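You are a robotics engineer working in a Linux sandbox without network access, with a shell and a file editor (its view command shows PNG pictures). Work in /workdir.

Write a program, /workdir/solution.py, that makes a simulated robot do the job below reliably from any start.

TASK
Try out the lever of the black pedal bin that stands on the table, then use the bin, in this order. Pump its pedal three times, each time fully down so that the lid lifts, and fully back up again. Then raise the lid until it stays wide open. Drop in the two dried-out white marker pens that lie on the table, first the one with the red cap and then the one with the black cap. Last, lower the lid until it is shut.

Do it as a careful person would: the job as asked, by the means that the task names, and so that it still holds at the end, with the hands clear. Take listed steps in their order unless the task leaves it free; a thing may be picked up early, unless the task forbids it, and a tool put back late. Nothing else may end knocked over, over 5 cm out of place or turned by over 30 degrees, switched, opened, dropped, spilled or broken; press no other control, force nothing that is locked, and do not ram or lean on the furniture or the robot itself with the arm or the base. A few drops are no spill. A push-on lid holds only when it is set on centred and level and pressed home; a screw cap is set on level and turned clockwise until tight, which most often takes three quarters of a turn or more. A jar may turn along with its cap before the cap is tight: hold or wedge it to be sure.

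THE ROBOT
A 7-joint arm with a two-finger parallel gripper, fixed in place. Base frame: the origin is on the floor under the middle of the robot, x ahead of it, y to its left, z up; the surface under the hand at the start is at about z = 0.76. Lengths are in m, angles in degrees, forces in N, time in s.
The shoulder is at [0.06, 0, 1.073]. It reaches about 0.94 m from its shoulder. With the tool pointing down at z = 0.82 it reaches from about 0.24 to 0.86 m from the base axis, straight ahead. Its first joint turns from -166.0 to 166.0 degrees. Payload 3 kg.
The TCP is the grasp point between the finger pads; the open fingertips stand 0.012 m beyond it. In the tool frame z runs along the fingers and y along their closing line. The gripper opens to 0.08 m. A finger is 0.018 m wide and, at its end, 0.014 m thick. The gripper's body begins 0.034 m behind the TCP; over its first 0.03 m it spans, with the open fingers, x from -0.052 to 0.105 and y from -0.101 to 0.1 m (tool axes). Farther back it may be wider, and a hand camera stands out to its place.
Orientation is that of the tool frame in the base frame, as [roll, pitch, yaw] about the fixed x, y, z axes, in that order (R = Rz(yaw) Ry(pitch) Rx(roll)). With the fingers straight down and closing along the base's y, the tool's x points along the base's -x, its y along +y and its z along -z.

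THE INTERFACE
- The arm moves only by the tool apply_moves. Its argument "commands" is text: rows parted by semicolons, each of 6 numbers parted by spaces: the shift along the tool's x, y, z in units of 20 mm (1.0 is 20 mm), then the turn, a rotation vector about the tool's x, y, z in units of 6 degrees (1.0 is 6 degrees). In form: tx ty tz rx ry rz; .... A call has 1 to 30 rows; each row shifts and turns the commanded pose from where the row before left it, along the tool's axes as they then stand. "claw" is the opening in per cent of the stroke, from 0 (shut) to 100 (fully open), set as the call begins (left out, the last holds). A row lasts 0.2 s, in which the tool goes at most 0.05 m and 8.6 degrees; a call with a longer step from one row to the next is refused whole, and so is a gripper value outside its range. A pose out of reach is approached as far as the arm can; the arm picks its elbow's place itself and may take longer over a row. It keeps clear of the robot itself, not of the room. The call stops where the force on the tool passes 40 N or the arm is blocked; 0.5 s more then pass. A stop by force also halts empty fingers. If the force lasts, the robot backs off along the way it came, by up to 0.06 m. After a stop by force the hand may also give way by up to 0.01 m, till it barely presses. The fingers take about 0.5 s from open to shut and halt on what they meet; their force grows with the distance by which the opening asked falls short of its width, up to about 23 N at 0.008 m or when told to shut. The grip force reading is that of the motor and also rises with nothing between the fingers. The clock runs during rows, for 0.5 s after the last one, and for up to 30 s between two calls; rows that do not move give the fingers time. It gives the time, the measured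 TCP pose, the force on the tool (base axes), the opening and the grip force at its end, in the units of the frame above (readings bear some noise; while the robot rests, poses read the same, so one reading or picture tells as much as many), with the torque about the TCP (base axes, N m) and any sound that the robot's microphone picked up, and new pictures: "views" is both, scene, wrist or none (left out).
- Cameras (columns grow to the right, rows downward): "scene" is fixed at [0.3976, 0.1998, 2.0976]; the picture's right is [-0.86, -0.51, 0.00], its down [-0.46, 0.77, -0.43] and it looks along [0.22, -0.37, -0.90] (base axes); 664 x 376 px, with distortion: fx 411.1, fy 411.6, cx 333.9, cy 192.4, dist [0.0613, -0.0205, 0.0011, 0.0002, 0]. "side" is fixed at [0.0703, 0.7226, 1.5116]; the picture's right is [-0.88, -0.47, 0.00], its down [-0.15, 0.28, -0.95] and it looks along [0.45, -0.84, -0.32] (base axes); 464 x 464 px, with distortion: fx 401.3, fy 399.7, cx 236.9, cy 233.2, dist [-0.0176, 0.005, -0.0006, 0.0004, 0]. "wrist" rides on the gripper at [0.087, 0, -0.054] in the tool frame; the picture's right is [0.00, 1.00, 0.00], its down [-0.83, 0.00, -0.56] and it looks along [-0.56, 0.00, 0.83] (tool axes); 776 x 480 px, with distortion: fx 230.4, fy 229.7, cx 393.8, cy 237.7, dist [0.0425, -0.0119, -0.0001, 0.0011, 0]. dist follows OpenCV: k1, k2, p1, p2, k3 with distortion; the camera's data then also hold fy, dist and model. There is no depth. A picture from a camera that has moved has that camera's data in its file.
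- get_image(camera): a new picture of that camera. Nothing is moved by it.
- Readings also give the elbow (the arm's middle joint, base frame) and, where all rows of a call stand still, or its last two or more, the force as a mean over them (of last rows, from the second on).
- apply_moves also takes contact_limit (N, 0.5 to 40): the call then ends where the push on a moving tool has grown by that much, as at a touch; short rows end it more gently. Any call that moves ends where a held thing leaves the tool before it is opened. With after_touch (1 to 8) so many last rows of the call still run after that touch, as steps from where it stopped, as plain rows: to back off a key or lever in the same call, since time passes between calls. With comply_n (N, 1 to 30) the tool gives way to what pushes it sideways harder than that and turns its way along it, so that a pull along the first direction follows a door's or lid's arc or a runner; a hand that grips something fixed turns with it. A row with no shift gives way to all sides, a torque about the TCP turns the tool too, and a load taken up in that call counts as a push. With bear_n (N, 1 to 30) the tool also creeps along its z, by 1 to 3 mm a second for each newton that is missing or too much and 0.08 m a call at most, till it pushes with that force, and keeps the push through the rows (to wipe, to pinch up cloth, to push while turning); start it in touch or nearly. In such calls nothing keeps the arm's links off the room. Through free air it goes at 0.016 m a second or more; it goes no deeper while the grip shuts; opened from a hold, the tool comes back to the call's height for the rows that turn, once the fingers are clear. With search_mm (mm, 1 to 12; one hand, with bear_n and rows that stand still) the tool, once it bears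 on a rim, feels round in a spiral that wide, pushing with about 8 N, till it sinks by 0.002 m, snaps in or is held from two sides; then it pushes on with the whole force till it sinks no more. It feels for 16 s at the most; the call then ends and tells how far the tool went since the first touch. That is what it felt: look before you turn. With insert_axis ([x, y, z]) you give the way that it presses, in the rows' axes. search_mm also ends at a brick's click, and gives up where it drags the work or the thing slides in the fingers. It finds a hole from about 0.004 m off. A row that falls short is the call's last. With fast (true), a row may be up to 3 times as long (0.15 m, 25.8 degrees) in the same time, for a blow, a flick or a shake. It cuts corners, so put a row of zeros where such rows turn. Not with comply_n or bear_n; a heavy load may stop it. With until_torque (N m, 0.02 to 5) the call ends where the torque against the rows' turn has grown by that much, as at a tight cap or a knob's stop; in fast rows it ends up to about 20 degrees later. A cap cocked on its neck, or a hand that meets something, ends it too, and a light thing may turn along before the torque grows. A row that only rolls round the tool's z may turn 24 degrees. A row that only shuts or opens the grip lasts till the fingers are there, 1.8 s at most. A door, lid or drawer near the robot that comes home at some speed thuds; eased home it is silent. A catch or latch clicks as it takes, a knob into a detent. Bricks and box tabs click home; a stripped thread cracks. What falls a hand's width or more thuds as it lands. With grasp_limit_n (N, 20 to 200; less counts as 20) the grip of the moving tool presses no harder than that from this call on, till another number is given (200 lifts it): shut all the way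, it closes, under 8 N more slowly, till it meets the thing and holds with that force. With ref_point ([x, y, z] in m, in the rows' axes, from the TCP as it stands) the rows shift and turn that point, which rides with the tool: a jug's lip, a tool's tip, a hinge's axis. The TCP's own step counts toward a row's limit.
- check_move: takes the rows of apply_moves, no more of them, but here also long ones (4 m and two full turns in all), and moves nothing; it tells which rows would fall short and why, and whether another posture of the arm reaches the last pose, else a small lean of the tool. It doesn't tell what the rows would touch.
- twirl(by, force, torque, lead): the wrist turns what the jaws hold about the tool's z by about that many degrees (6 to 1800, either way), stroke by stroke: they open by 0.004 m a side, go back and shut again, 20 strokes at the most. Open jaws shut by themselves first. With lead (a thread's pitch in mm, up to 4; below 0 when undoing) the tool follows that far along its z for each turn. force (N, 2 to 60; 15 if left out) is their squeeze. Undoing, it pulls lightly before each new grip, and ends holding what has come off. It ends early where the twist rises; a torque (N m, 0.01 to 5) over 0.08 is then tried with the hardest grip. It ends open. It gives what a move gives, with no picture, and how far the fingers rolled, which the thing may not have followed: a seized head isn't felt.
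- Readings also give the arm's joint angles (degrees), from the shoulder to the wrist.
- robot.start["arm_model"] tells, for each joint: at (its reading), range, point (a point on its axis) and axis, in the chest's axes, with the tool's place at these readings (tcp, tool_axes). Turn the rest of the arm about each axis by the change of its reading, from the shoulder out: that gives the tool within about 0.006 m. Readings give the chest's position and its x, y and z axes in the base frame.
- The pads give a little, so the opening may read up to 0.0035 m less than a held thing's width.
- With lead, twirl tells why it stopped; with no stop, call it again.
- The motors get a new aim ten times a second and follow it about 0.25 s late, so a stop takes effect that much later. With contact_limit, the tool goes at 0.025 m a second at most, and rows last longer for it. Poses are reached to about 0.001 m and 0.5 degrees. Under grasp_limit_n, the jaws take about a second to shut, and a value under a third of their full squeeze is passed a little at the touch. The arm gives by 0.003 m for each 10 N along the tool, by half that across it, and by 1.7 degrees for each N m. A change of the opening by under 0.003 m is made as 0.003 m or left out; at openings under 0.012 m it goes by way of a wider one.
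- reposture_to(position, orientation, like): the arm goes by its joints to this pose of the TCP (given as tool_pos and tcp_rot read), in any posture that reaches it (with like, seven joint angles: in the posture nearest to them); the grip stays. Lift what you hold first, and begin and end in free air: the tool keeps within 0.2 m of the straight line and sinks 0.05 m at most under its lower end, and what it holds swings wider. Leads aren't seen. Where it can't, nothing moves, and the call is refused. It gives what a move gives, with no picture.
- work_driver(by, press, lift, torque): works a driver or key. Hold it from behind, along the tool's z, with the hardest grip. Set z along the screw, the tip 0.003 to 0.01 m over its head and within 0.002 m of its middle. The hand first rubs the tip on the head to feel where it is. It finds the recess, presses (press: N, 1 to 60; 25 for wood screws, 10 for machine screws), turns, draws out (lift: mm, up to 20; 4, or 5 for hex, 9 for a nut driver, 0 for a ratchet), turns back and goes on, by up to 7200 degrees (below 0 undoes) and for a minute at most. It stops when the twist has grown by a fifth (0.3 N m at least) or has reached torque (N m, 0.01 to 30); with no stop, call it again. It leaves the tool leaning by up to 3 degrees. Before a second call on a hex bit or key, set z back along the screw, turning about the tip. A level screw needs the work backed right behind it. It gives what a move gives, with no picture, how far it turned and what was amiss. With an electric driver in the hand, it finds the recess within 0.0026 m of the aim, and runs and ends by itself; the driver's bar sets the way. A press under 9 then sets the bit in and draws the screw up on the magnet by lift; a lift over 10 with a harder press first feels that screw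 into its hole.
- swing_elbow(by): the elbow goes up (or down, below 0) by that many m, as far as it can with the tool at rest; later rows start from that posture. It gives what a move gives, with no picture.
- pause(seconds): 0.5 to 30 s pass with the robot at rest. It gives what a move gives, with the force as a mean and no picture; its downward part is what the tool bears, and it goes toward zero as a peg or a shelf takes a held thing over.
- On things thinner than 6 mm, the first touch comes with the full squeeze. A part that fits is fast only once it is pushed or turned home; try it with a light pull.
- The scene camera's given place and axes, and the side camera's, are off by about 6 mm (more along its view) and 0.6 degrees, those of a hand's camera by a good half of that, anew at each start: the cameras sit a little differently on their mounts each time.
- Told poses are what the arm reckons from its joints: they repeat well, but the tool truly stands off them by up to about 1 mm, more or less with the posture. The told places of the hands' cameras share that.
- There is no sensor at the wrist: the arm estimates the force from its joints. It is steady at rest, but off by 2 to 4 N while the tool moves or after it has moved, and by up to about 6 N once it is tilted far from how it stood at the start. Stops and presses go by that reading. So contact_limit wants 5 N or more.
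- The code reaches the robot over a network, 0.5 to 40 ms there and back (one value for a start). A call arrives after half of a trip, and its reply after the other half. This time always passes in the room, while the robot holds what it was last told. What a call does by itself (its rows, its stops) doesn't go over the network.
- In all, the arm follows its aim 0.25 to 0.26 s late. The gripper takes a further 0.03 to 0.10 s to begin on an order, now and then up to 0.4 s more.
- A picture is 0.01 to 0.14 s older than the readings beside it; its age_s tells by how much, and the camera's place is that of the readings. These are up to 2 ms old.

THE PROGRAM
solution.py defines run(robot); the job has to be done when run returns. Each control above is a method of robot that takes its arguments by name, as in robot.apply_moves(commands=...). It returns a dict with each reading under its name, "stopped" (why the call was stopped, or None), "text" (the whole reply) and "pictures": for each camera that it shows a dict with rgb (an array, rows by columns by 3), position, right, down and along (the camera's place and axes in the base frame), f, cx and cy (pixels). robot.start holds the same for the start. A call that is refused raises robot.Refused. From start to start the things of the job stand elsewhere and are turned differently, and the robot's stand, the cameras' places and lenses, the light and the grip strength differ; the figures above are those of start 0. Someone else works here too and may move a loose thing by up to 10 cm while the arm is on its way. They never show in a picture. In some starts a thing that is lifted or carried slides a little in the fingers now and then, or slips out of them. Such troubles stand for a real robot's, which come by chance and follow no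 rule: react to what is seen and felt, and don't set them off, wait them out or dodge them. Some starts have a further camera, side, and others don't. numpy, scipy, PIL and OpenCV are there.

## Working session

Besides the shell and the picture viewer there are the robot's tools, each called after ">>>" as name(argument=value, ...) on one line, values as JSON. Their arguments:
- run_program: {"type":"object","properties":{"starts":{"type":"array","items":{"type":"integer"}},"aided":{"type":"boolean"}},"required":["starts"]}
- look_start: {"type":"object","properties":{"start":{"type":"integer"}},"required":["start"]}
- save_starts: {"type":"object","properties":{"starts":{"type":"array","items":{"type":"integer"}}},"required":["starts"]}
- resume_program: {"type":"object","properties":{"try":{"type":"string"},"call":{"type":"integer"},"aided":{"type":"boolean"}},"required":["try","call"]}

Start 0 reads:
time: 0.0
tool_pos: [0.3338, -0.0389, 1.4809]
tcp_rot: [-180.0, 0.0, 179.9]
force: [0.0, 0.0, 0.0]
wrist_torque: [0.0, 0.0, 0.0]
width: 0.08
finger_force: 0.1
joint angles: [-0.7, -27.1, -3.6, 80.2, -2.1, 126.8, -5.2]
elbow: [-0.0101, -0.004, 1.392]
chest position: [0.0001, 0.0, 1.0732]
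chest axes: [[1.0, -0.0002, 0.0], [0.0002, 1.0, 0.0], [0.0, 0.0, 1.0]]
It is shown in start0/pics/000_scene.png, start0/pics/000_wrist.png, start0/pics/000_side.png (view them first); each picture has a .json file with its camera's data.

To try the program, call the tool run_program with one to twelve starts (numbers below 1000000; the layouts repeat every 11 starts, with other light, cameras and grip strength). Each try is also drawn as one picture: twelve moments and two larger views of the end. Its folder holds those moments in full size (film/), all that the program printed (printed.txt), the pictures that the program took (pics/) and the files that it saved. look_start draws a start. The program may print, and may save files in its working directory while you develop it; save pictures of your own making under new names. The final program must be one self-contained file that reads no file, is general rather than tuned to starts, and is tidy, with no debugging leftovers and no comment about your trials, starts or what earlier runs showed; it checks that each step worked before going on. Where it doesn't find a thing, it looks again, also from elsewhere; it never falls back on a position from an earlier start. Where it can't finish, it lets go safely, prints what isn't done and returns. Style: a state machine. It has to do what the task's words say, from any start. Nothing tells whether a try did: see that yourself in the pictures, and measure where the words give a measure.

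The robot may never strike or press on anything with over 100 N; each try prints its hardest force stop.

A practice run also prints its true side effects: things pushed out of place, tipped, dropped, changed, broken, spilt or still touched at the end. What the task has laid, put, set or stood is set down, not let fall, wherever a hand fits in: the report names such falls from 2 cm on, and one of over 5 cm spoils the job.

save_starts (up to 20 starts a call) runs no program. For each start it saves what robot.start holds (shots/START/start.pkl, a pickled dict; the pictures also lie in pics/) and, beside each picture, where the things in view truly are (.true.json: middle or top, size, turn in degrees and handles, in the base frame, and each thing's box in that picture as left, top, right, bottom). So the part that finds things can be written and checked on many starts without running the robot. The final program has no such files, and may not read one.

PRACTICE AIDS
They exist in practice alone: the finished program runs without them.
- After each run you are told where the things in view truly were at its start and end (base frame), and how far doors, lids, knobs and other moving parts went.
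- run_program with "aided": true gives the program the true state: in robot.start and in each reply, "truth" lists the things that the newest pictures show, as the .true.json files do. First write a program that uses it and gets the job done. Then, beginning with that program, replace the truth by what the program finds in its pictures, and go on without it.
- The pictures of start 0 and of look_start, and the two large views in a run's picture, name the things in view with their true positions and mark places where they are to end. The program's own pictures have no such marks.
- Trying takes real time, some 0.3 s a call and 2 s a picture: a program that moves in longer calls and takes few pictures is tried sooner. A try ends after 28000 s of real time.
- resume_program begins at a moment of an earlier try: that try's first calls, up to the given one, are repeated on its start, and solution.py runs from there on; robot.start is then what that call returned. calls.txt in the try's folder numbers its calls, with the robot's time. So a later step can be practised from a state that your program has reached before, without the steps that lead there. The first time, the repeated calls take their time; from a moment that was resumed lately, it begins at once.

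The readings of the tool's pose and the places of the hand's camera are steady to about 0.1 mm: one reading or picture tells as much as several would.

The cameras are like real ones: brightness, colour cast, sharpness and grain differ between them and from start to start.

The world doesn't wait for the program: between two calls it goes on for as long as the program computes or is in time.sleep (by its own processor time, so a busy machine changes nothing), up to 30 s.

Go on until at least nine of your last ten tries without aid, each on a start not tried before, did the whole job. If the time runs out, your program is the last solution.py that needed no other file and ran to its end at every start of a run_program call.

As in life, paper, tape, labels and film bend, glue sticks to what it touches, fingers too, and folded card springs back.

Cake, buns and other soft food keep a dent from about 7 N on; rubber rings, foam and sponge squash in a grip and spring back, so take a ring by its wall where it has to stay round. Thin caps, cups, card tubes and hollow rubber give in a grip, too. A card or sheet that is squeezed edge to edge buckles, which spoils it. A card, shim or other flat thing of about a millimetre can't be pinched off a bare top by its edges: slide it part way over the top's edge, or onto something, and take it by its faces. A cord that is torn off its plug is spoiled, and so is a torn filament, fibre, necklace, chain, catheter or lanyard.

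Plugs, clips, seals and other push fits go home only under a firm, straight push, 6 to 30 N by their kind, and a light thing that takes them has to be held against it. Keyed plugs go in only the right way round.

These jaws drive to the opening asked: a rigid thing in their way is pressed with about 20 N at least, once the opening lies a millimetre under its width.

```bash
cd /workdir; ls -laR . | head -50; cat start0/pics/*.json; nproc; free -g; python3 -c "import sys, cv2, scipy, numpy; print(sys.version, cv2.__version__, scipy.__version__, numpy.__version__)"
```

```text
.:
total 16
drwxr-xr-x  4 agent agent 4096 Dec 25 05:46 .
drwxr-xr-x 22 root  root  4096 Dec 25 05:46 ..
drwxr-xr-x  2 agent agent 4096 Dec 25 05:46 pics
drwxr-xr-x  3 agent agent 4096 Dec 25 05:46 start0

./pics:
total 8
drwxr-xr-x 2 agent agent 4096 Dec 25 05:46 .
drwxr-xr-x 4 agent agent 4096 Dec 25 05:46 ..

./start0:
total 12
drwxr-xr-x 3 agent agent 4096 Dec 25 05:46 .
drwxr-xr-x 4 agent agent 4096 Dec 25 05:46 ..
drwxr-xr-x 2 agent agent 4096 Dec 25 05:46 pics

./start0/pics:
total 1212
drwxr-xr-x 2 agent agent   4096 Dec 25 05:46 .
drwxr-xr-x 3 agent agent   4096 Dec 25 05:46 ..
-rw-r--r-- 1 agent agent    276 Jan  1  1970 000_scene.json
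-rw-r--r-- 1 agent agent 357064 Jan  1  1970 000_scene.png
-rw-r--r-- 1 agent agent    275 Jan  1  1970 000_side.json
-rw-r--r-- 1 agent agent 304259 Jan  1  1970 000_side.png
-rw-r--r-- 1 agent agent    270 Jan  1  1970 000_wrist.json
-rw-r--r-- 1 agent agent 552275 Jan  1  1970 000_wrist.png
{"position": [0.3976, 0.1998, 2.0976], "right": [-0.8601, -0.5101, 0.0], "down": [-0.4593, 0.7746, -0.4348], "along": [0.2218, -0.374, -0.9005], "f": 411.1, "cx": 333.9, "cy": 192.4, "fy": 411.6, "dist": [0.0613, -0.0205, 0.0011, 0.0002, 0], "model": "radial", "age_s": 0.049}{"position": [0.0703, 0.7226, 1.5116], "right": [-0.8805, -0.4741, 0.0], "down": [-0.15, 0.2786, -0.9486], "along": [0.4497, -0.8352, -0.3164], "f": 401.3, "cx": 236.9, "cy": 233.2, "fy": 399.7, "dist": [-0.0176, 0.005, -0.0006, 0.0004, 0], "model": "radial", "age_s": 0.029}{"position": [0.2478, -0.0381, 1.5344], "right": [0.0009, 1.0, 0.0006], "down": [0.827, -0.0011, 0.5623], "along": [0.5623, 0.0, -0.827], "f": 230.4, "cx": 393.8, "cy": 237.7, "fy": 229.7, "dist": [0.0425, -0.0119, -0.0001, 0.0011, 0], "model": "radial", "age_s": 0.029}2
               total        used        free      shared  buff/cache   available
Mem:               3           0           3           0           0           3
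Swap:              0           0           0
3.13.15 (main, Aug  5 2026, 12:25:43) [GCC 15.3.0] 4.12.0 1.16.1 2.3.5
```

View /workdir/start0/pics/000_scene.png

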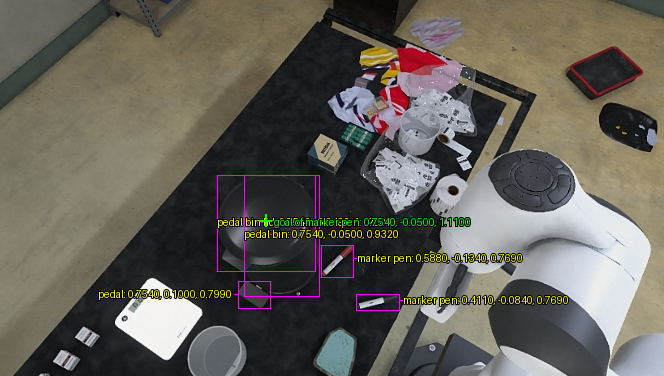

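View /workdir/start0/pics/000_wrist.png

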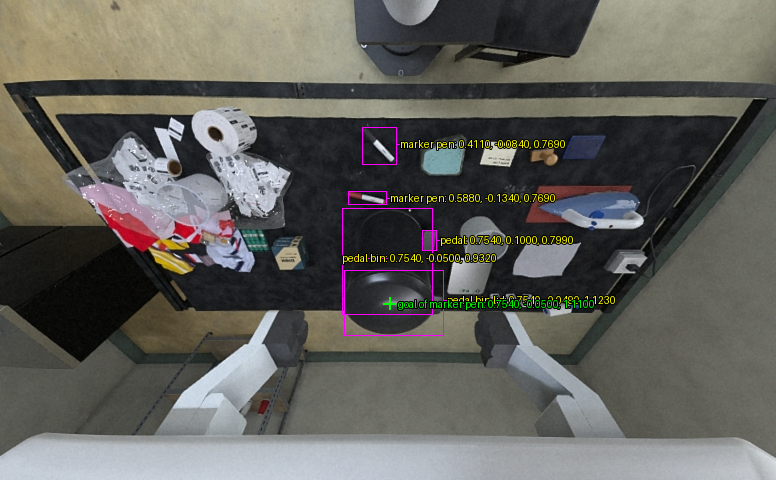

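View /workdir/start0/pics/000_side.png

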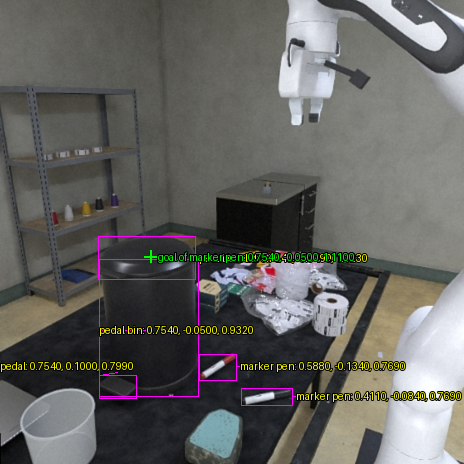

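>>> save_starts(starts=[0,1,2,3,4,5,6,7,8,9,10,11,12,13,14,15,16,17,18,19])

```text
shots/0: start.pkl, pics/000_scene.true.json, pics/000_wrist.true.json, pics/000_side.true.json
shots/1: start.pkl, pics/000_scene.true.json, pics/000_wrist.true.json, pics/000_side.true.json
shots/2: start.pkl, pics/000_scene.true.json, pics/000_wrist.true.json, pics/000_side.true.json
shots/3: start.pkl, pics/000_scene.true.json, pics/000_wrist.true.json, pics/000_side.true.json
shots/4: start.pkl, pics/000_scene.true.json, pics/000_wrist.true.json, pics/000_side.true.json
shots/5: start.pkl, pics/000_scene.true.json, pics/000_wrist.true.json, pics/000_side.true.json
shots/6: start.pkl, pics/000_scene.true.json, pics/000_wrist.true.json, pics/000_side.true.json
shots/7: start.pkl, pics/000_scene.true.json, pics/000_wrist.true.json, pics/000_side.true.json
shots/8: start.pkl, pics/000_scene.true.json, pics/000_wrist.true.json, pics/000_side.true.json
shots/9: start.pkl, pics/000_scene.true.json, pics/000_wrist.true.json, pics/000_side.true.json
shots/10: start.pkl, pics/000_scene.true.json, pics/000_wrist.true.json, pics/000_side.true.json
shots/11: start.pkl, pics/000_scene.true.json, pics/000_wrist.true.json, pics/000_side.true.json
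shots/12: start.pkl, pics/000_scene.true.json, pics/000_wrist.true.json, pics/000_side.true.json
shots/13: start.pkl, pics/000_scene.true.json, pics/000_wrist.true.json, pics/000_side.true.json
shots/14: start.pkl, pics/000_scene.true.json, pics/000_wrist.true.json, pics/000_side.true.json
shots/15: start.pkl, pics/000_scene.true.json, pics/000_wrist.true.json, pics/000_side.true.json
shots/16: start.pkl, pics/000_scene.true.json, pics/000_wrist.true.json, pics/000_side.true.json
shots/17: start.pkl, pics/000_scene.true.json, pics/000_wrist.true.json, pics/000_side.true.json
shots/18: start.pkl, pics/000_scene.true.json, pics/000_wrist.true.json, pics/000_side.true.json
shots/19: start.pkl, pics/000_scene.true.json, pics/000_wrist.true.json, pics/000_side.true.json
```

```bash
cd /workdir; ls shots/0 shots/0/pics; cat shots/0/pics/000_scene.true.json; echo; python3 -c "
import pickle
s=pickle.load(open('shots/0/start.pkl','rb'))
for k,v in s.items():
    if k=='pictures':
        for c,p in v.items(): print(c,{a:(b if a!='rgb' else b.shape) for a,b in p.items()})
    else: print(k,repr(v))
"
```

```text
shots/0:
pics
start.pkl

shots/0/pics:
000_scene.json
000_scene.png
000_scene.true.json
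000_side.json
000_side.png
000_side.true.json
000_wrist.json
000_wrist.png
000_wrist.true.json
{"time_s": 0.0, "things": [{"name": "pedal", "centre": [0.754, 0.1, 0.799], "handles": [[0.754, 0.103, 0.804]], "moves": "turns", "axis": [-1.0, 0.0, 0.0], "pivot": [0.754, -0.145, 0.796], "now": -0.0, "shut_open": [0.0, 6.0], "box": [238, 281, 270, 308]}, {"name": "pedal bin lid", "centre": [0.754, -0.049, 1.123], "handles": [[0.754, 0.087, 1.111]], "moves": "turns", "axis": [1.0, 0.0, 0.0], "pivot": [0.754, -0.175, 1.109], "now": -0.0, "shut_open": [0.0, 94.0], "box": [217, 175, 315, 271]}, {"name": "marker pen", "centre": [0.588, -0.134, 0.769], "size": [0.135, 0.02, 0.018], "yaw": -104.0, "tilt": 0, "foot_top_z": [0.76, 0.778], "box": [321, 245, 353, 277]}, {"name": "pedal bin", "centre": [0.754, -0.05, 0.932], "size": [0.25, 0.25, 0.345], "yaw": 180.0, "tilt": 0, "foot_top_z": [0.76, 1.105], "box": [244, 175, 319, 296]}, {"name": "marker pen", "centre": [0.411, -0.084, 0.769], "size": [0.135, 0.02, 0.018], "yaw": -136.0, "tilt": 0, "foot_top_z": [0.76, 0.778], "box": [356, 294, 399, 310]}]}
stopped None
text 'time: 0.0\ntool_pos: [0.3338, -0.0389, 1.4809]\ntcp_rot: [-180.0, 0.0, 179.9]\nforce: [0.0, 0.0, 0.0]\nwrist_torque: [0.0, 0.0, 0.0]\nwidth: 0.08\nfinger_force: 0.1\njoint angles: [-0.7, -27.1, -3.6, 80.2, -2.1, 126.8, -5.2]\nelbow: [-0.0101, -0.004, 1.392]\nchest position: [0.0001, 0.0, 1.0732]\nchest axes: [[1.0, -0.0002, 0.0], [0.0002, 1.0, 0.0], [0.0, 0.0, 1.0]]'
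time 0.0
tool_pos [0.3338, -0.0389, 1.4809]
tcp_rot [-180.0, 0.0, 179.9]
force [0.0, 0.0, 0.0]
wrist_torque [0.0, 0.0, 0.0]
width 0.08
finger_force 0.1
joint angles [-0.7, -27.1, -3.6, 80.2, -2.1, 126.8, -5.2]
elbow [-0.0101, -0.004, 1.392]
chest position [0.0001, 0.0, 1.0732]
chest axes [[1.0, -0.0002, 0.0], [0.0002, 1.0, 0.0], [0.0, 0.0, 1.0]]
scene {'position': array([0.3976, 0.1998, 2.0976]), 'right': array([-0.8601, -0.5101,  0.    ]), 'down': array([-0.4593,  0.7746, -0.4348]), 'along': array([ 0.2218, -0.374 , -0.9005]), 'f': 411.1, 'cx': 333.9, 'cy': 192.4, 'fy': 411.6, 'dist': array([ 0.0613, -0.0205,  0.0011,  0.0002,  0.    ]), 'model': 'radial', 'age_s': 0.049, 'rgb': (376, 664, 3)}
wrist {'position': array([ 0.2478, -0.0381,  1.5344]), 'right': array([9.e-04, 1.e+00, 6.e-04]), 'down': array([ 0.827 , -0.0011,  0.5623]), 'along': array([ 0.5623,  0.    , -0.827 ]), 'f': 230.4, 'cx': 393.8, 'cy': 237.7, 'fy': 229.7, 'dist': array([ 0.0425, -0.0119, -0.0001,  0.0011,  0.    ]), 'model': 'radial', 'age_s': 0.029, 'rgb': (480, 776, 3)}
side {'position': array([0.0703, 0.7226, 1.5116]), 'right': array([-0.8805, -0.4741,  0.    ]), 'down': array([-0.15  ,  0.2786, -0.9486]), 'along': array([ 0.4497, -0.8352, -0.3164]), 'f': 401.3, 'cx': 236.9, 'cy': 233.2, 'fy': 399.7, 'dist': array([-0.0176,  0.005 , -0.0006,  0.0004,  0.    ]), 'model': 'radial', 'age_s': 0.029, 'rgb': (464, 464, 3)}
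arm_model {'at': [-0.73, -27.06, -3.64, 80.17, -2.06, 126.82, -5.16], 'range': [[-164.0, 164.0], [-99.0, 99.0], [-164.0, 164.0], [6.0, 174.0], [-164.0, 164.0], [-33.0, 179.0], [-209.0, 119.0]], 'point': [[0.06, 0.0, 0.0], [0.06, 0.0, 0.0], [-0.0837, 0.0018, 0.2814], [-0.0105, -0.0043, 0.3189], [0.2462, -0.0308, 0.615], [0.2462, -0.0308, 0.615], [0.3338, -0.0387, 0.508]], 'axis': [[0.0, 0.0, 1.0], [0.0128, 0.9999, 0.0], [-0.4548, 0.0058, 0.8906], [0.0693, 0.9972, 0.0289], [0.7972, -0.0728, 0.5993], [0.0908, 0.9959, 0.0002], [0.0001, 0.0001, -1.0]], 'slides': [False, False, False, False, False, False, False], 'tcp': [0.3338, -0.0387, 0.408], 'tool_axes': [[-1.0, 0.001, -0.0001], [0.001, 1.0, 0.0001], [0.0001, 0.0001, -1.0]]}
```

```bash
cd /workdir; python3 -c "
import pickle,json
for i in range(20):
    s=pickle.load(open(f'shots/{i}/start.pkl','rb'))
    print(i,s['tool_pos'],s['tcp_rot'],list(s['pictures']),[ (c,p['rgb'].shape,p['f']) for c,p in s['pictures'].items()], s['chest position'] if 'chest position' in s else None)
    t=json.load(open(f'shots/{i}/pics/000_wrist.true.json'))
    for o in (t if isinstance(t,list) else t.get('things',t)):
        print('   ',o)
"
```

```text
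0 [0.3338, -0.0389, 1.4809] [-180.0, 0.0, 179.9] ['scene', 'wrist', 'side'] [('scene', (376, 664, 3), 411.1), ('wrist', (480, 776, 3), 230.4), ('side', (464, 464, 3), 401.3)] [0.0001, 0.0, 1.0732]
    {'name': 'pedal', 'centre': [0.754, 0.1, 0.799], 'handles': [[0.754, 0.103, 0.804]], 'moves': 'turns', 'axis': [-1.0, 0.0, 0.0], 'pivot': [0.754, -0.145, 0.796], 'now': -0.0, 'shut_open': [0.0, 6.0], 'box': [422, 230, 436, 250]}
    {'name': 'pedal bin lid', 'centre': [0.754, -0.049, 1.123], 'handles': [[0.754, 0.087, 1.111]], 'moves': 'turns', 'axis': [1.0, 0.0, 0.0], 'pivot': [0.754, -0.175, 1.109], 'now': -0.0, 'shut_open': [0.0, 94.0], 'box': [344, 270, 443, 335]}
    {'name': 'marker pen', 'centre': [0.588, -0.134, 0.769], 'size': [0.135, 0.02, 0.018], 'yaw': -104.0, 'tilt': 0, 'foot_top_z': [0.76, 0.778], 'box': [348, 191, 386, 204]}
    {'name': 'pedal bin', 'centre': [0.754, -0.05, 0.932], 'size': [0.25, 0.25, 0.345], 'yaw': 180.0, 'tilt': 0, 'foot_top_z': [0.76, 1.105], 'box': [342, 208, 432, 314]}
    {'name': 'marker pen', 'centre': [0.411, -0.084, 0.769], 'size': [0.135, 0.02, 0.018], 'yaw': -136.0, 'tilt': 0, 'foot_top_z': [0.76, 0.778], 'box': [362, 127, 396, 164]}
1 [0.2956, 0.1607, 1.4594] [-180.0, -0.1, -179.9] ['scene', 'wrist', 'side'] [('scene', (376, 664, 3), 331.2), ('wrist', (480, 776, 3), 230.4), ('side', (464, 464, 3), 529.3)] [-0.0002, -0.0001, 1.0731]
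    {'name': 'pedal', 'centre': [0.8, 0.148, 0.799], 'handles': [[0.8, 0.151, 0.804]], 'moves': 'turns', 'axis': [-1.0, 0.0, 0.0], 'pivot': [0.8, -0.097, 0.796], 'now': -0.0, 'shut_open': [0.0, 6.0], 'box': [384, 250, 397, 270]}
    {'name': 'pedal bin lid', 'centre': [0.8, -0.001, 1.123], 'handles': [[0.8, 0.135, 1.111]], 'moves': 'turns', 'axis': [1.0, 0.0, 0.0], 'pivot': [0.8, -0.127, 1.109], 'now': -0.0, 'shut_open': [0.0, 94.0], 'box': [298, 300, 388, 359]}
    {'name': 'marker pen', 'centre': [0.634, -0.277, 0.769], 'size': [0.135, 0.02, 0.018], 'yaw': 110.0, 'tilt': 0, 'foot_top_z': [0.76, 0.778], 'box': [257, 213, 292, 228]}
    {'name': 'pedal bin', 'centre': [0.8, -0.002, 0.932], 'size': [0.25, 0.25, 0.345], 'yaw': -180.0, 'tilt': 0, 'foot_top_z': [0.76, 1.105], 'box': [299, 229, 385, 323]}
    {'name': 'marker pen', 'centre': [0.399, -0.074, 0.769], 'size': [0.135, 0.02, 0.018], 'yaw': -145.0, 'tilt': 0, 'foot_top_z': [0.76, 0.778], 'box': [300, 134, 335, 175]}
2 [0.0454, -0.3329, 1.4595] [-179.9, 0.0, -180.0] ['scene', 'wrist', 'side'] [('scene', (376, 664, 3), 443.4), ('wrist', (480, 776, 3), 230.4), ('side', (464, 464, 3), 379.9)] [0.0002, 0.0002, 1.0733]
    {'name': 'pedal', 'centre': [0.668, -0.464, 0.799], 'handles': [[0.67, -0.462, 0.804]], 'moves': 'turns', 'axis': [-0.71, 0.71, 0.0], 'pivot': [0.494, -0.637, 0.796], 'now': -0.0, 'shut_open': [0.0, 6.0], 'box': [363, 271, 374, 287]}
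    {'name': 'pedal bin lid', 'centre': [0.562, -0.569, 1.123], 'handles': [[0.658, -0.473, 1.111]], 'moves': 'turns', 'axis': [0.71, -0.71, 0.0], 'pivot': [0.473, -0.658, 1.109], 'now': -0.0, 'shut_open': [0.0, 94.0], 'box': [293, 301, 358, 358]}
    {'name': 'marker pen', 'centre': [0.18, -0.532, 0.769], 'size': [0.135, 0.02, 0.018], 'yaw': 165.0, 'tilt': 0, 'foot_top_z': [0.76, 0.778], 'box': [327, 141, 338, 184]}
    {'name': 'pedal bin', 'centre': [0.562, -0.57, 0.932], 'size': [0.25, 0.25, 0.345], 'yaw': 135.0, 'tilt': 0, 'foot_top_z': [0.76, 1.105], 'box': [282, 231, 367, 328]}
    {'name': 'marker pen', 'centre': [0.269, -0.328, 0.769], 'size': [0.135, 0.02, 0.018], 'yaw': 90.0, 'tilt': 0, 'foot_top_z': [0.76, 0.778], 'box': [376, 187, 416, 193]}
3 [0.2997, -0.1527, 1.4804] [-179.8, 0.0, -179.9] ['scene', 'wrist', 'side'] [('scene', (376, 664, 3), 503.4), ('wrist', (480, 776, 3), 230.4), ('side', (464, 464, 3), 543.6)] [0.0002, 0.0001, 1.073]
    {'name': 'pedal', 'centre': [0.668, -0.455, 0.799], 'handles': [[0.67, -0.453, 0.804]], 'moves': 'turns', 'axis': [-0.71, 0.71, 0.0], 'pivot': [0.494, -0.629, 0.796], 'now': -0.0, 'shut_open': [0.0, 6.0], 'box': [302, 216, 325, 239]}
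    {'name': 'pedal bin lid', 'centre': [0.562, -0.561, 1.123], 'handles': [[0.658, -0.464, 1.111]], 'moves': 'turns', 'axis': [0.71, -0.71, 0.0], 'pivot': [0.473, -0.65, 1.109], 'now': -0.0, 'shut_open': [0.0, 94.0], 'box': [153, 211, 283, 299]}
    {'name': 'marker pen', 'centre': [0.332, -0.368, 0.769], 'size': [0.135, 0.02, 0.018], 'yaw': -67.0, 'tilt': 0, 'foot_top_z': [0.76, 0.778], 'box': [301, 114, 344, 140]}
    {'name': 'pedal bin', 'centre': [0.562, -0.561, 0.932], 'size': [0.25, 0.25, 0.345], 'yaw': 135.0, 'tilt': 0, 'foot_top_z': [0.76, 1.105], 'box': [150, 161, 316, 277]}
    {'name': 'marker pen', 'centre': [0.364, -0.291, 0.769], 'size': [0.135, 0.02, 0.018], 'yaw': 135.0, 'tilt': 0, 'foot_top_z': [0.76, 0.778], 'box': [334, 119, 365, 157]}
4 [0.3353, -0.0204, 1.4811] [180.0, 0.0, 180.0] ['scene', 'wrist', 'side'] [('scene', (376, 664, 3), 466.9), ('wrist', (480, 776, 3), 230.4), ('side', (464, 464, 3), 347.4)] [0.0001, 0.0, 1.0731]
    {'name': 'pedal', 'centre': [0.677, -0.454, 0.799], 'handles': [[0.68, -0.452, 0.804]], 'moves': 'turns', 'axis': [-0.71, 0.71, 0.0], 'pivot': [0.504, -0.627, 0.796], 'now': -0.0, 'shut_open': [0.0, 6.0], 'box': [263, 209, 288, 231]}
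    {'name': 'pedal bin lid', 'centre': [0.572, -0.559, 1.123], 'handles': [[0.668, -0.463, 1.111]], 'moves': 'turns', 'axis': [0.71, -0.71, 0.0], 'pivot': [0.483, -0.648, 1.109], 'now': -0.0, 'shut_open': [0.0, 94.0], 'box': [79, 197, 224, 290]}
    {'name': 'marker pen', 'centre': [0.17, -0.557, 0.769], 'size': [0.135, 0.02, 0.018], 'yaw': -11.0, 'tilt': 0, 'foot_top_z': [0.76, 0.778], 'box': [163, -4, 190, 69]}
    {'name': 'pedal bin', 'centre': [0.571, -0.56, 0.932], 'size': [0.25, 0.25, 0.345], 'yaw': 135.0, 'tilt': 0, 'foot_top_z': [0.76, 1.105], 'box': [77, 151, 277, 270]}
    {'name': 'marker pen', 'centre': [0.187, -0.344, 0.769], 'size': [0.135, 0.02, 0.018], 'yaw': -100.0, 'tilt': 0, 'foot_top_z': [0.76, 0.778], 'box': [236, 33, 296, 57]}
5 [0.3353, 0.0181, 1.4811] [-180.0, 0.0, 180.0] ['scene', 'wrist', 'side'] [('scene', (376, 664, 3), 467.8), ('wrist', (480, 776, 3), 230.4), ('side', (464, 464, 3), 388.4)] [-0.0001, -0.0001, 1.0731]
    {'name': 'pedal', 'centre': [0.744, 0.1, 0.799], 'handles': [[0.744, 0.103, 0.804]], 'moves': 'turns', 'axis': [-1.0, 0.0, 0.0], 'pivot': [0.744, -0.145, 0.796], 'now': -0.0, 'shut_open': [0.0, 6.0], 'box': [408, 225, 422, 247]}
    {'name': 'pedal bin lid', 'centre': [0.744, -0.049, 1.123], 'handles': [[0.744, 0.087, 1.111]], 'moves': 'turns', 'axis': [1.0, 0.0, 0.0], 'pivot': [0.744, -0.175, 1.109], 'now': -0.0, 'shut_open': [0.0, 94.0], 'box': [322, 264, 423, 330]}
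    {'name': 'marker pen', 'centre': [0.673, -0.258, 0.769], 'size': [0.135, 0.02, 0.018], 'yaw': -124.0, 'tilt': 0, 'foot_top_z': [0.76, 0.778], 'box': [303, 206, 339, 226]}
    {'name': 'pedal bin', 'centre': [0.744, -0.05, 0.932], 'size': [0.25, 0.25, 0.345], 'yaw': -180.0, 'tilt': 0, 'foot_top_z': [0.76, 1.105], 'box': [321, 202, 413, 310]}
    {'name': 'marker pen', 'centre': [0.405, -0.176, 0.769], 'size': [0.135, 0.02, 0.018], 'yaw': -161.0, 'tilt': 0, 'foot_top_z': [0.76, 0.778], 'box': [319, 117, 344, 163]}
6 [0.2823, -0.1816, 1.4801] [179.8, -0.2, -179.9] ['scene', 'wrist', 'side'] [('scene', (376, 664, 3), 413.4), ('wrist', (480, 776, 3), 230.4), ('side', (464, 464, 3), 520.5)] [0.0001, 0.0001, 1.073]
    {'name': 'pedal', 'centre': [0.63, -0.488, 0.799], 'handles': [[0.632, -0.486, 0.804]], 'moves': 'turns', 'axis': [-0.71, 0.71, 0.0], 'pivot': [0.457, -0.662, 0.796], 'now': -0.0, 'shut_open': [0.0, 6.0], 'box': [298, 211, 322, 233]}
    {'name': 'pedal bin lid', 'centre': [0.525, -0.594, 1.123], 'handles': [[0.621, -0.498, 1.111]], 'moves': 'turns', 'axis': [0.71, -0.71, 0.0], 'pivot': [0.436, -0.683, 1.109], 'now': -0.0, 'shut_open': [0.0, 94.0], 'box': [145, 201, 277, 292]}
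    {'name': 'marker pen', 'centre': [0.333, -0.561, 0.769], 'size': [0.135, 0.02, 0.018], 'yaw': -129.0, 'tilt': 0, 'foot_top_z': [0.76, 0.778], 'box': [243, 115, 292, 151]}
    {'name': 'pedal bin', 'centre': [0.524, -0.595, 0.932], 'size': [0.25, 0.25, 0.345], 'yaw': 135.0, 'tilt': 0, 'foot_top_z': [0.76, 1.105], 'box': [141, 154, 313, 270]}
    {'name': 'marker pen', 'centre': [0.371, -0.365, 0.769], 'size': [0.135, 0.02, 0.018], 'yaw': -45.0, 'tilt': 0, 'foot_top_z': [0.76, 0.778], 'box': [320, 129, 351, 165]}
7 [0.1176, -0.3144, 1.4805] [180.0, 0.0, 180.0] ['scene', 'wrist', 'side'] [('scene', (376, 664, 3), 422.6), ('wrist', (480, 776, 3), 230.4), ('side', (464, 464, 3), 376.6)] [-0.0001, 0.0, 1.073]
    {'name': 'pedal', 'centre': [0.648, -0.506, 0.799], 'handles': [[0.65, -0.504, 0.804]], 'moves': 'turns', 'axis': [-0.71, 0.71, 0.0], 'pivot': [0.475, -0.679, 0.796], 'now': -0.0, 'shut_open': [0.0, 6.0], 'box': [343, 250, 359, 269]}
    {'name': 'pedal bin lid', 'centre': [0.543, -0.612, 1.123], 'handles': [[0.639, -0.515, 1.111]], 'moves': 'turns', 'axis': [0.71, -0.71, 0.0], 'pivot': [0.453, -0.701, 1.109], 'now': -0.0, 'shut_open': [0.0, 94.0], 'box': [236, 269, 336, 332]}
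    {'name': 'marker pen', 'centre': [0.29, -0.632, 0.769], 'size': [0.135, 0.02, 0.018], 'yaw': 126.0, 'tilt': 0, 'foot_top_z': [0.76, 0.778], 'box': [284, 158, 316, 185]}
    {'name': 'pedal bin', 'centre': [0.542, -0.612, 0.932], 'size': [0.25, 0.25, 0.345], 'yaw': 135.0, 'tilt': 0, 'foot_top_z': [0.76, 1.105], 'box': [234, 205, 352, 308]}
    {'name': 'marker pen', 'centre': [0.388, -0.503, 0.769], 'size': [0.135, 0.02, 0.018], 'yaw': -131.0, 'tilt': 0, 'foot_top_z': [0.76, 0.778], 'box': [325, 186, 359, 212]}
8 [0.0703, -0.3284, 1.4808] [-180.0, 0.0, -180.0] ['scene', 'wrist', 'side'] [('scene', (376, 664, 3), 462.7), ('wrist', (480, 776, 3), 230.4), ('side', (464, 464, 3), 383.8)] [-0.0002, 0.0001, 1.0731]
    {'name': 'pedal', 'centre': [0.578, -0.437, 0.799], 'handles': [[0.581, -0.435, 0.804]], 'moves': 'turns', 'axis': [-0.71, 0.71, 0.0], 'pivot': [0.405, -0.61, 0.796], 'now': -0.0, 'shut_open': [0.0, 6.0], 'box': [365, 247, 377, 265]}
    {'name': 'pedal bin lid', 'centre': [0.473, -0.542, 1.123], 'handles': [[0.569, -0.446, 1.111]], 'moves': 'turns', 'axis': [0.71, -0.71, 0.0], 'pivot': [0.384, -0.631, 1.109], 'now': -0.0, 'shut_open': [0.0, 94.0], 'box': [262, 263, 362, 331]}
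    {'name': 'marker pen', 'centre': [0.286, -0.65, 0.769], 'size': [0.135, 0.02, 0.018], 'yaw': 45.0, 'tilt': 0, 'foot_top_z': [0.76, 0.778], 'box': [280, 170, 317, 200]}
    {'name': 'pedal bin', 'centre': [0.472, -0.543, 0.932], 'size': [0.25, 0.25, 0.345], 'yaw': 135.0, 'tilt': 0, 'foot_top_z': [0.76, 1.105], 'box': [263, 201, 370, 299]}
    {'name': 'marker pen', 'centre': [0.228, -0.327, 0.769], 'size': [0.135, 0.02, 0.018], 'yaw': -119.0, 'tilt': 0, 'foot_top_z': [0.76, 0.778], 'box': [373, 158, 411, 182]}
9 [0.2634, -0.2088, 1.4589] [179.9, -0.1, -179.9] ['scene', 'wrist', 'side'] [('scene', (376, 664, 3), 460.0), ('wrist', (480, 776, 3), 230.4), ('side', (464, 464, 3), 348.8)] [-0.0, -0.0001, 1.0728]
    {'name': 'pedal', 'centre': [0.8, 0.143, 0.799], 'handles': [[0.8, 0.146, 0.804]], 'moves': 'turns', 'axis': [-1.0, 0.0, 0.0], 'pivot': [0.8, -0.102, 0.796], 'now': -0.0, 'shut_open': [0.0, 6.0], 'box': [473, 255, 487, 274]}
    {'name': 'pedal bin lid', 'centre': [0.8, -0.006, 1.123], 'handles': [[0.8, 0.13, 1.111]], 'moves': 'turns', 'axis': [1.0, 0.0, 0.0], 'pivot': [0.8, -0.132, 1.109], 'now': -0.0, 'shut_open': [0.0, 94.0], 'box': [420, 306, 485, 362]}
    {'name': 'marker pen', 'centre': [0.615, -0.247, 0.769], 'size': [0.135, 0.02, 0.018], 'yaw': 107.0, 'tilt': 0, 'foot_top_z': [0.76, 0.778], 'box': [365, 216, 400, 229]}
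    {'name': 'pedal bin', 'centre': [0.8, -0.007, 0.932], 'size': [0.25, 0.25, 0.345], 'yaw': 180.0, 'tilt': 0, 'foot_top_z': [0.76, 1.105], 'box': [411, 235, 494, 345]}
    {'name': 'marker pen', 'centre': [0.383, -0.089, 0.769], 'size': [0.135, 0.02, 0.018], 'yaw': -56.0, 'tilt': 0, 'foot_top_z': [0.76, 0.778], 'box': [411, 145, 450, 174]}
10 [0.178, -0.2846, 1.4808] [180.0, 0.0, -179.9] ['scene', 'wrist', 'side'] [('scene', (376, 664, 3), 497.7), ('wrist', (480, 776, 3), 230.4), ('side', (464, 464, 3), 334.2)] [0.0, 0.0, 1.073]
    {'name': 'pedal', 'centre': [0.603, -0.461, 0.799], 'handles': [[0.605, -0.459, 0.804]], 'moves': 'turns', 'axis': [-0.71, 0.71, 0.0], 'pivot': [0.429, -0.634, 0.796], 'now': -0.0, 'shut_open': [0.0, 6.0], 'box': [344, 231, 362, 250]}
    {'name': 'pedal bin lid', 'centre': [0.497, -0.566, 1.123], 'handles': [[0.593, -0.47, 1.111]], 'moves': 'turns', 'axis': [0.71, -0.71, 0.0], 'pivot': [0.408, -0.655, 1.109], 'now': -0.0, 'shut_open': [0.0, 94.0], 'box': [229, 235, 338, 311]}
    {'name': 'marker pen', 'centre': [0.2, -0.513, 0.769], 'size': [0.135, 0.02, 0.018], 'yaw': -170.0, 'tilt': 0, 'foot_top_z': [0.76, 0.778], 'box': [308, 99, 329, 149]}
    {'name': 'pedal bin', 'centre': [0.496, -0.567, 0.932], 'size': [0.25, 0.25, 0.345], 'yaw': 135.0, 'tilt': 0, 'foot_top_z': [0.76, 1.105], 'box': [227, 180, 354, 284]}
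    {'name': 'marker pen', 'centre': [0.232, -0.346, 0.769], 'size': [0.135, 0.02, 0.018], 'yaw': 39.0, 'tilt': 0, 'foot_top_z': [0.76, 0.778], 'box': [359, 116, 391, 156]}
11 [0.336, 0.0101, 1.4812] [180.0, 0.0, -179.9] ['scene', 'wrist', 'side'] [('scene', (376, 664, 3), 503.4), ('wrist', (480, 776, 3), 230.4), ('side', (464, 464, 3), 519.8)] [-0.0001, 0.0, 1.0728]
    {'name': 'pedal', 'centre': [0.754, 0.1, 0.799], 'handles': [[0.754, 0.103, 0.804]], 'moves': 'turns', 'axis': [-1.0, 0.0, 0.0], 'pivot': [0.754, -0.145, 0.796], 'now': -0.0, 'shut_open': [0.0, 6.0], 'box': [412, 229, 426, 250]}
    {'name': 'pedal bin lid', 'centre': [0.754, -0.049, 1.123], 'handles': [[0.754, 0.087, 1.111]], 'moves': 'turns', 'axis': [1.0, 0.0, 0.0], 'pivot': [0.754, -0.175, 1.109], 'now': -0.0, 'shut_open': [0.0, 94.0], 'box': [327, 269, 428, 335]}
    {'name': 'marker pen', 'centre': [0.588, -0.134, 0.769], 'size': [0.135, 0.02, 0.018], 'yaw': -104.0, 'tilt': 0, 'foot_top_z': [0.76, 0.778], 'box': [335, 190, 373, 203]}
    {'name': 'pedal bin', 'centre': [0.754, -0.05, 0.932], 'size': [0.25, 0.25, 0.345], 'yaw': -180.0, 'tilt': 0, 'foot_top_z': [0.76, 1.105], 'box': [325, 206, 418, 314]}
    {'name': 'marker pen', 'centre': [0.411, -0.084, 0.769], 'size': [0.135, 0.02, 0.018], 'yaw': -135.0, 'tilt': 0, 'foot_top_z': [0.76, 0.778], 'box': [346, 124, 382, 161]}
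12 [0.3357, -0.0054, 1.514] [180.0, 0.0, -180.0] ['scene', 'wrist', 'side'] [('scene', (376, 664, 3), 474.4), ('wrist', (480, 776, 3), 230.4), ('side', (464, 464, 3), 345.3)] [0.0, 0.0002, 1.0729]
    {'name': 'pedal', 'centre': [0.8, 0.148, 0.799], 'handles': [[0.8, 0.151, 0.804]], 'moves': 'turns', 'axis': [-1.0, 0.0, 0.0], 'pivot': [0.8, -0.097, 0.796], 'now': -0.0, 'shut_open': [0.0, 6.0], 'box': [424, 232, 437, 253]}
    {'name': 'pedal bin lid', 'centre': [0.8, -0.001, 1.123], 'handles': [[0.8, 0.135, 1.111]], 'moves': 'turns', 'axis': [1.0, 0.0, 0.0], 'pivot': [0.8, -0.127, 1.109], 'now': -0.0, 'shut_open': [0.0, 94.0], 'box': [352, 273, 445, 332]}
    {'name': 'marker pen', 'centre': [0.634, -0.277, 0.769], 'size': [0.135, 0.02, 0.018], 'yaw': 110.0, 'tilt': 0, 'foot_top_z': [0.76, 0.778], 'box': [304, 195, 338, 210]}
    {'name': 'pedal bin', 'centre': [0.8, -0.002, 0.932], 'size': [0.25, 0.25, 0.345], 'yaw': 180.0, 'tilt': 0, 'foot_top_z': [0.76, 1.105], 'box': [350, 212, 435, 314]}
    {'name': 'marker pen', 'centre': [0.399, -0.074, 0.769], 'size': [0.135, 0.02, 0.018], 'yaw': -145.0, 'tilt': 0, 'foot_top_z': [0.76, 0.778], 'box': [355, 115, 385, 156]}
13 [0.3131, -0.124, 1.4596] [-179.9, 0.1, 179.7] ['scene', 'wrist', 'side'] [('scene', (376, 664, 3), 376.3), ('wrist', (480, 776, 3), 230.4), ('side', (464, 464, 3), 382.7)] [-0.0001, 0.0, 1.0729]
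    {'name': 'pedal', 'centre': [0.668, -0.464, 0.799], 'handles': [[0.67, -0.462, 0.804]], 'moves': 'turns', 'axis': [-0.71, 0.71, 0.0], 'pivot': [0.494, -0.637, 0.796], 'now': -0.0, 'shut_open': [0.0, 6.0], 'box': [286, 215, 310, 239]}
    {'name': 'pedal bin lid', 'centre': [0.562, -0.569, 1.123], 'handles': [[0.658, -0.473, 1.111]], 'moves': 'turns', 'axis': [0.71, -0.71, 0.0], 'pivot': [0.473, -0.658, 1.109], 'now': -0.0, 'shut_open': [0.0, 94.0], 'box': [114, 209, 258, 302]}
    {'name': 'marker pen', 'centre': [0.18, -0.532, 0.769], 'size': [0.135, 0.02, 0.018], 'yaw': 165.0, 'tilt': 0, 'foot_top_z': [0.76, 0.778], 'box': [217, 13, 234, 85]}
    {'name': 'pedal bin', 'centre': [0.562, -0.57, 0.932], 'size': [0.25, 0.25, 0.345], 'yaw': 135.0, 'tilt': 0, 'foot_top_z': [0.76, 1.105], 'box': [112, 156, 301, 281]}
    {'name': 'marker pen', 'centre': [0.269, -0.328, 0.769], 'size': [0.135, 0.02, 0.018], 'yaw': 90.0, 'tilt': 0, 'foot_top_z': [0.76, 0.778], 'box': [291, 92, 344, 101]}
14 [0.235, -0.24, 1.4812] [-179.9, 0.0, -179.8] ['scene', 'wrist', 'side'] [('scene', (376, 664, 3), 409.2), ('wrist', (480, 776, 3), 230.4), ('side', (464, 464, 3), 391.6)] [-0.0001, 0.0001, 1.0731]
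    {'name': 'pedal', 'centre': [0.668, -0.455, 0.799], 'handles': [[0.67, -0.453, 0.804]], 'moves': 'turns', 'axis': [-0.71, 0.71, 0.0], 'pivot': [0.494, -0.629, 0.796], 'now': -0.0, 'shut_open': [0.0, 6.0], 'box': [331, 232, 350, 253]}
    {'name': 'pedal bin lid', 'centre': [0.562, -0.561, 1.123], 'handles': [[0.658, -0.464, 1.111]], 'moves': 'turns', 'axis': [0.71, -0.71, 0.0], 'pivot': [0.473, -0.65, 1.109], 'now': -0.0, 'shut_open': [0.0, 94.0], 'box': [207, 239, 321, 315]}
    {'name': 'marker pen', 'centre': [0.332, -0.368, 0.769], 'size': [0.135, 0.02, 0.018], 'yaw': -67.0, 'tilt': 0, 'foot_top_z': [0.76, 0.778], 'box': [335, 140, 375, 162]}
    {'name': 'pedal bin', 'centre': [0.562, -0.561, 0.932], 'size': [0.25, 0.25, 0.345], 'yaw': 135.0, 'tilt': 0, 'foot_top_z': [0.76, 1.105], 'box': [205, 182, 342, 289]}
    {'name': 'marker pen', 'centre': [0.364, -0.291, 0.769], 'size': [0.135, 0.02, 0.018], 'yaw': 135.0, 'tilt': 0, 'foot_top_z': [0.76, 0.778], 'box': [363, 144, 396, 178]}
15 [0.2047, -0.2668, 1.4801] [179.9, 0.0, -179.9] ['scene', 'wrist', 'side'] [('scene', (376, 664, 3), 503.4), ('wrist', (480, 776, 3), 230.4), ('side', (464, 464, 3), 351.1)] [0.0001, -0.0001, 1.0732]
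    {'name': 'pedal', 'centre': [0.677, -0.454, 0.799], 'handles': [[0.68, -0.452, 0.804]], 'moves': 'turns', 'axis': [-0.71, 0.71, 0.0], 'pivot': [0.504, -0.627, 0.796], 'now': -0.0, 'shut_open': [0.0, 6.0], 'box': [343, 239, 360, 258]}
    {'name': 'pedal bin lid', 'centre': [0.572, -0.559, 1.123], 'handles': [[0.668, -0.463, 1.111]], 'moves': 'turns', 'axis': [0.71, -0.71, 0.0], 'pivot': [0.483, -0.648, 1.109], 'now': -0.0, 'shut_open': [0.0, 94.0], 'box': [231, 250, 335, 320]}
    {'name': 'marker pen', 'centre': [0.17, -0.557, 0.769], 'size': [0.135, 0.02, 0.018], 'yaw': -11.0, 'tilt': 0, 'foot_top_z': [0.76, 0.778], 'box': [289, 71, 299, 127]}
    {'name': 'pedal bin', 'centre': [0.571, -0.56, 0.932], 'size': [0.25, 0.25, 0.345], 'yaw': 135.0, 'tilt': 0, 'foot_top_z': [0.76, 1.105], 'box': [230, 191, 352, 292]}
    {'name': 'marker pen', 'centre': [0.187, -0.344, 0.769], 'size': [0.135, 0.02, 0.018], 'yaw': -100.0, 'tilt': 0, 'foot_top_z': [0.76, 0.778], 'box': [344, 100, 392, 117]}
16 [0.3014, -0.2208, 1.481] [179.9, 0.0, -179.9] ['scene', 'wrist', 'side'] [('scene', (376, 664, 3), 479.9), ('wrist', (480, 776, 3), 230.4), ('side', (464, 464, 3), 414.4)] [0.0, -0.0, 1.073]
    {'name': 'pedal', 'centre': [0.744, 0.1, 0.799], 'handles': [[0.744, 0.103, 0.804]], 'moves': 'turns', 'axis': [-1.0, 0.0, 0.0], 'pivot': [0.744, -0.145, 0.796], 'now': -0.0, 'shut_open': [0.0, 6.0], 'box': [470, 233, 484, 253]}
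    {'name': 'pedal bin lid', 'centre': [0.744, -0.049, 1.123], 'handles': [[0.744, 0.087, 1.111]], 'moves': 'turns', 'axis': [1.0, 0.0, 0.0], 'pivot': [0.744, -0.175, 1.109], 'now': -0.0, 'shut_open': [0.0, 94.0], 'box': [411, 275, 510, 338]}
    {'name': 'marker pen', 'centre': [0.673, -0.258, 0.769], 'size': [0.135, 0.02, 0.018], 'yaw': -125.0, 'tilt': 0, 'foot_top_z': [0.76, 0.778], 'box': [368, 214, 399, 234]}
    {'name': 'pedal bin', 'centre': [0.744, -0.05, 0.932], 'size': [0.25, 0.25, 0.345], 'yaw': 180.0, 'tilt': 0, 'foot_top_z': [0.76, 1.105], 'box': [404, 211, 495, 319]}
    {'name': 'marker pen', 'centre': [0.405, -0.176, 0.769], 'size': [0.135, 0.02, 0.018], 'yaw': -161.0, 'tilt': 0, 'foot_top_z': [0.76, 0.778], 'box': [399, 129, 416, 173]}
17 [0.3299, -0.0634, 1.4808] [180.0, 0.0, -179.9] ['scene', 'wrist', 'side'] [('scene', (376, 664, 3), 392.5), ('wrist', (480, 776, 3), 230.4), ('side', (464, 464, 3), 389.8)] [0.0, -0.0001, 1.073]
    {'name': 'pedal', 'centre': [0.63, -0.488, 0.799], 'handles': [[0.632, -0.486, 0.804]], 'moves': 'turns', 'axis': [-0.71, 0.71, 0.0], 'pivot': [0.457, -0.662, 0.796], 'now': -0.0, 'shut_open': [0.0, 6.0], 'box': [257, 197, 283, 222]}
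    {'name': 'pedal bin lid', 'centre': [0.525, -0.594, 1.123], 'handles': [[0.621, -0.498, 1.111]], 'moves': 'turns', 'axis': [0.71, -0.71, 0.0], 'pivot': [0.436, -0.683, 1.109], 'now': -0.0, 'shut_open': [0.0, 94.0], 'box': [56, 175, 214, 280]}
    {'name': 'marker pen', 'centre': [0.333, -0.561, 0.769], 'size': [0.135, 0.02, 0.018], 'yaw': -129.0, 'tilt': 0, 'foot_top_z': [0.76, 0.778], 'box': [187, 91, 243, 131]}
    {'name': 'pedal bin', 'centre': [0.524, -0.595, 0.932], 'size': [0.25, 0.25, 0.345], 'yaw': 135.0, 'tilt': 0, 'foot_top_z': [0.76, 1.105], 'box': [53, 135, 273, 258]}
    {'name': 'marker pen', 'centre': [0.371, -0.365, 0.769], 'size': [0.135, 0.02, 0.018], 'yaw': -45.0, 'tilt': 0, 'foot_top_z': [0.76, 0.778], 'box': [275, 107, 306, 147]}
18 [0.3261, -0.0792, 1.4805] [-180.0, 0.0, -179.9] ['scene', 'wrist', 'side'] [('scene', (376, 664, 3), 429.6), ('wrist', (480, 776, 3), 230.4), ('side', (464, 464, 3), 359.3)] [0.0, -0.0, 1.0728]
    {'name': 'pedal', 'centre': [0.648, -0.506, 0.799], 'handles': [[0.65, -0.504, 0.804]], 'moves': 'turns', 'axis': [-0.71, 0.71, 0.0], 'pivot': [0.475, -0.679, 0.796], 'now': -0.0, 'shut_open': [0.0, 6.0], 'box': [262, 205, 287, 228]}
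    {'name': 'pedal bin lid', 'centre': [0.543, -0.612, 1.123], 'handles': [[0.639, -0.515, 1.111]], 'moves': 'turns', 'axis': [0.71, -0.71, 0.0], 'pivot': [0.453, -0.701, 1.109], 'now': -0.0, 'shut_open': [0.0, 94.0], 'box': [73, 188, 222, 285]}
    {'name': 'marker pen', 'centre': [0.29, -0.632, 0.769], 'size': [0.135, 0.02, 0.018], 'yaw': 126.0, 'tilt': 0, 'foot_top_z': [0.76, 0.778], 'box': [177, 77, 211, 116]}
    {'name': 'pedal bin', 'centre': [0.542, -0.612, 0.932], 'size': [0.25, 0.25, 0.345], 'yaw': 135.0, 'tilt': 0, 'foot_top_z': [0.76, 1.105], 'box': [70, 144, 277, 264]}
    {'name': 'marker pen', 'centre': [0.388, -0.503, 0.769], 'size': [0.135, 0.02, 0.018], 'yaw': -131.0, 'tilt': 0, 'foot_top_z': [0.76, 0.778], 'box': [229, 118, 277, 154]}
19 [0.1187, -0.3142, 1.4803] [180.0, -0.1, -180.0] ['scene', 'wrist', 'side'] [('scene', (376, 664, 3), 395.3), ('wrist', (480, 776, 3), 230.4), ('side', (464, 464, 3), 386.8)] [-0.0001, 0.0, 1.0729]
    {'name': 'pedal', 'centre': [0.578, -0.437, 0.799], 'handles': [[0.581, -0.435, 0.804]], 'moves': 'turns', 'axis': [-0.71, 0.71, 0.0], 'pivot': [0.405, -0.61, 0.796], 'now': -0.0, 'shut_open': [0.0, 6.0], 'box': [360, 239, 374, 258]}
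    {'name': 'pedal bin lid', 'centre': [0.473, -0.542, 1.123], 'handles': [[0.569, -0.446, 1.111]], 'moves': 'turns', 'axis': [0.71, -0.71, 0.0], 'pivot': [0.384, -0.631, 1.109], 'now': -0.0, 'shut_open': [0.0, 94.0], 'box': [251, 249, 357, 322]}
    {'name': 'marker pen', 'centre': [0.286, -0.651, 0.769], 'size': [0.135, 0.02, 0.018], 'yaw': 45.0, 'tilt': 0, 'foot_top_z': [0.76, 0.778], 'box': [273, 155, 312, 188]}
    {'name': 'pedal bin', 'centre': [0.472, -0.543, 0.932], 'size': [0.25, 0.25, 0.345], 'yaw': 135.0, 'tilt': 0, 'foot_top_z': [0.76, 1.105], 'box': [250, 189, 367, 290]}
    {'name': 'marker pen', 'centre': [0.228, -0.327, 0.769], 'size': [0.135, 0.02, 0.018], 'yaw': -119.0, 'tilt': 0, 'foot_top_z': [0.76, 0.778], 'box': [370, 142, 410, 168]}
```

```bash
cd /workdir; mkdir -p dev view; python3 -c "
import cv2,numpy as np
for g,ids in enumerate([range(0,6),range(6,12)]):
    ims=[cv2.imread(f'shots/{i}/pics/000_wrist.png') for i in ids]
    for i,im in zip(ids,ims): cv2.putText(im,str(i),(10,30),0,1,(0,0,255),2)
    m=np.vstack([np.hstack(ims[k:k+2]) for k in range(0,6,2)])
    cv2.imwrite(f'view/wr{g}.png',m)
ims=[cv2.imread(f'shots/{i}/pics/000_scene.png') for i in range(12)]
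cv2.imwrite('view/sc.png',np.vstack([np.hstack(ims[k:k+3]) for k in range(0,12,3)]))
ims=[cv2.imread(f'shots/{i}/pics/000_side.png') for i in range(12)]
cv2.imwrite('view/sd.png',np.vstack([np.hstack(ims[k:k+4]) for k in range(0,12,4)]))
"
```

```text
(no output)
```

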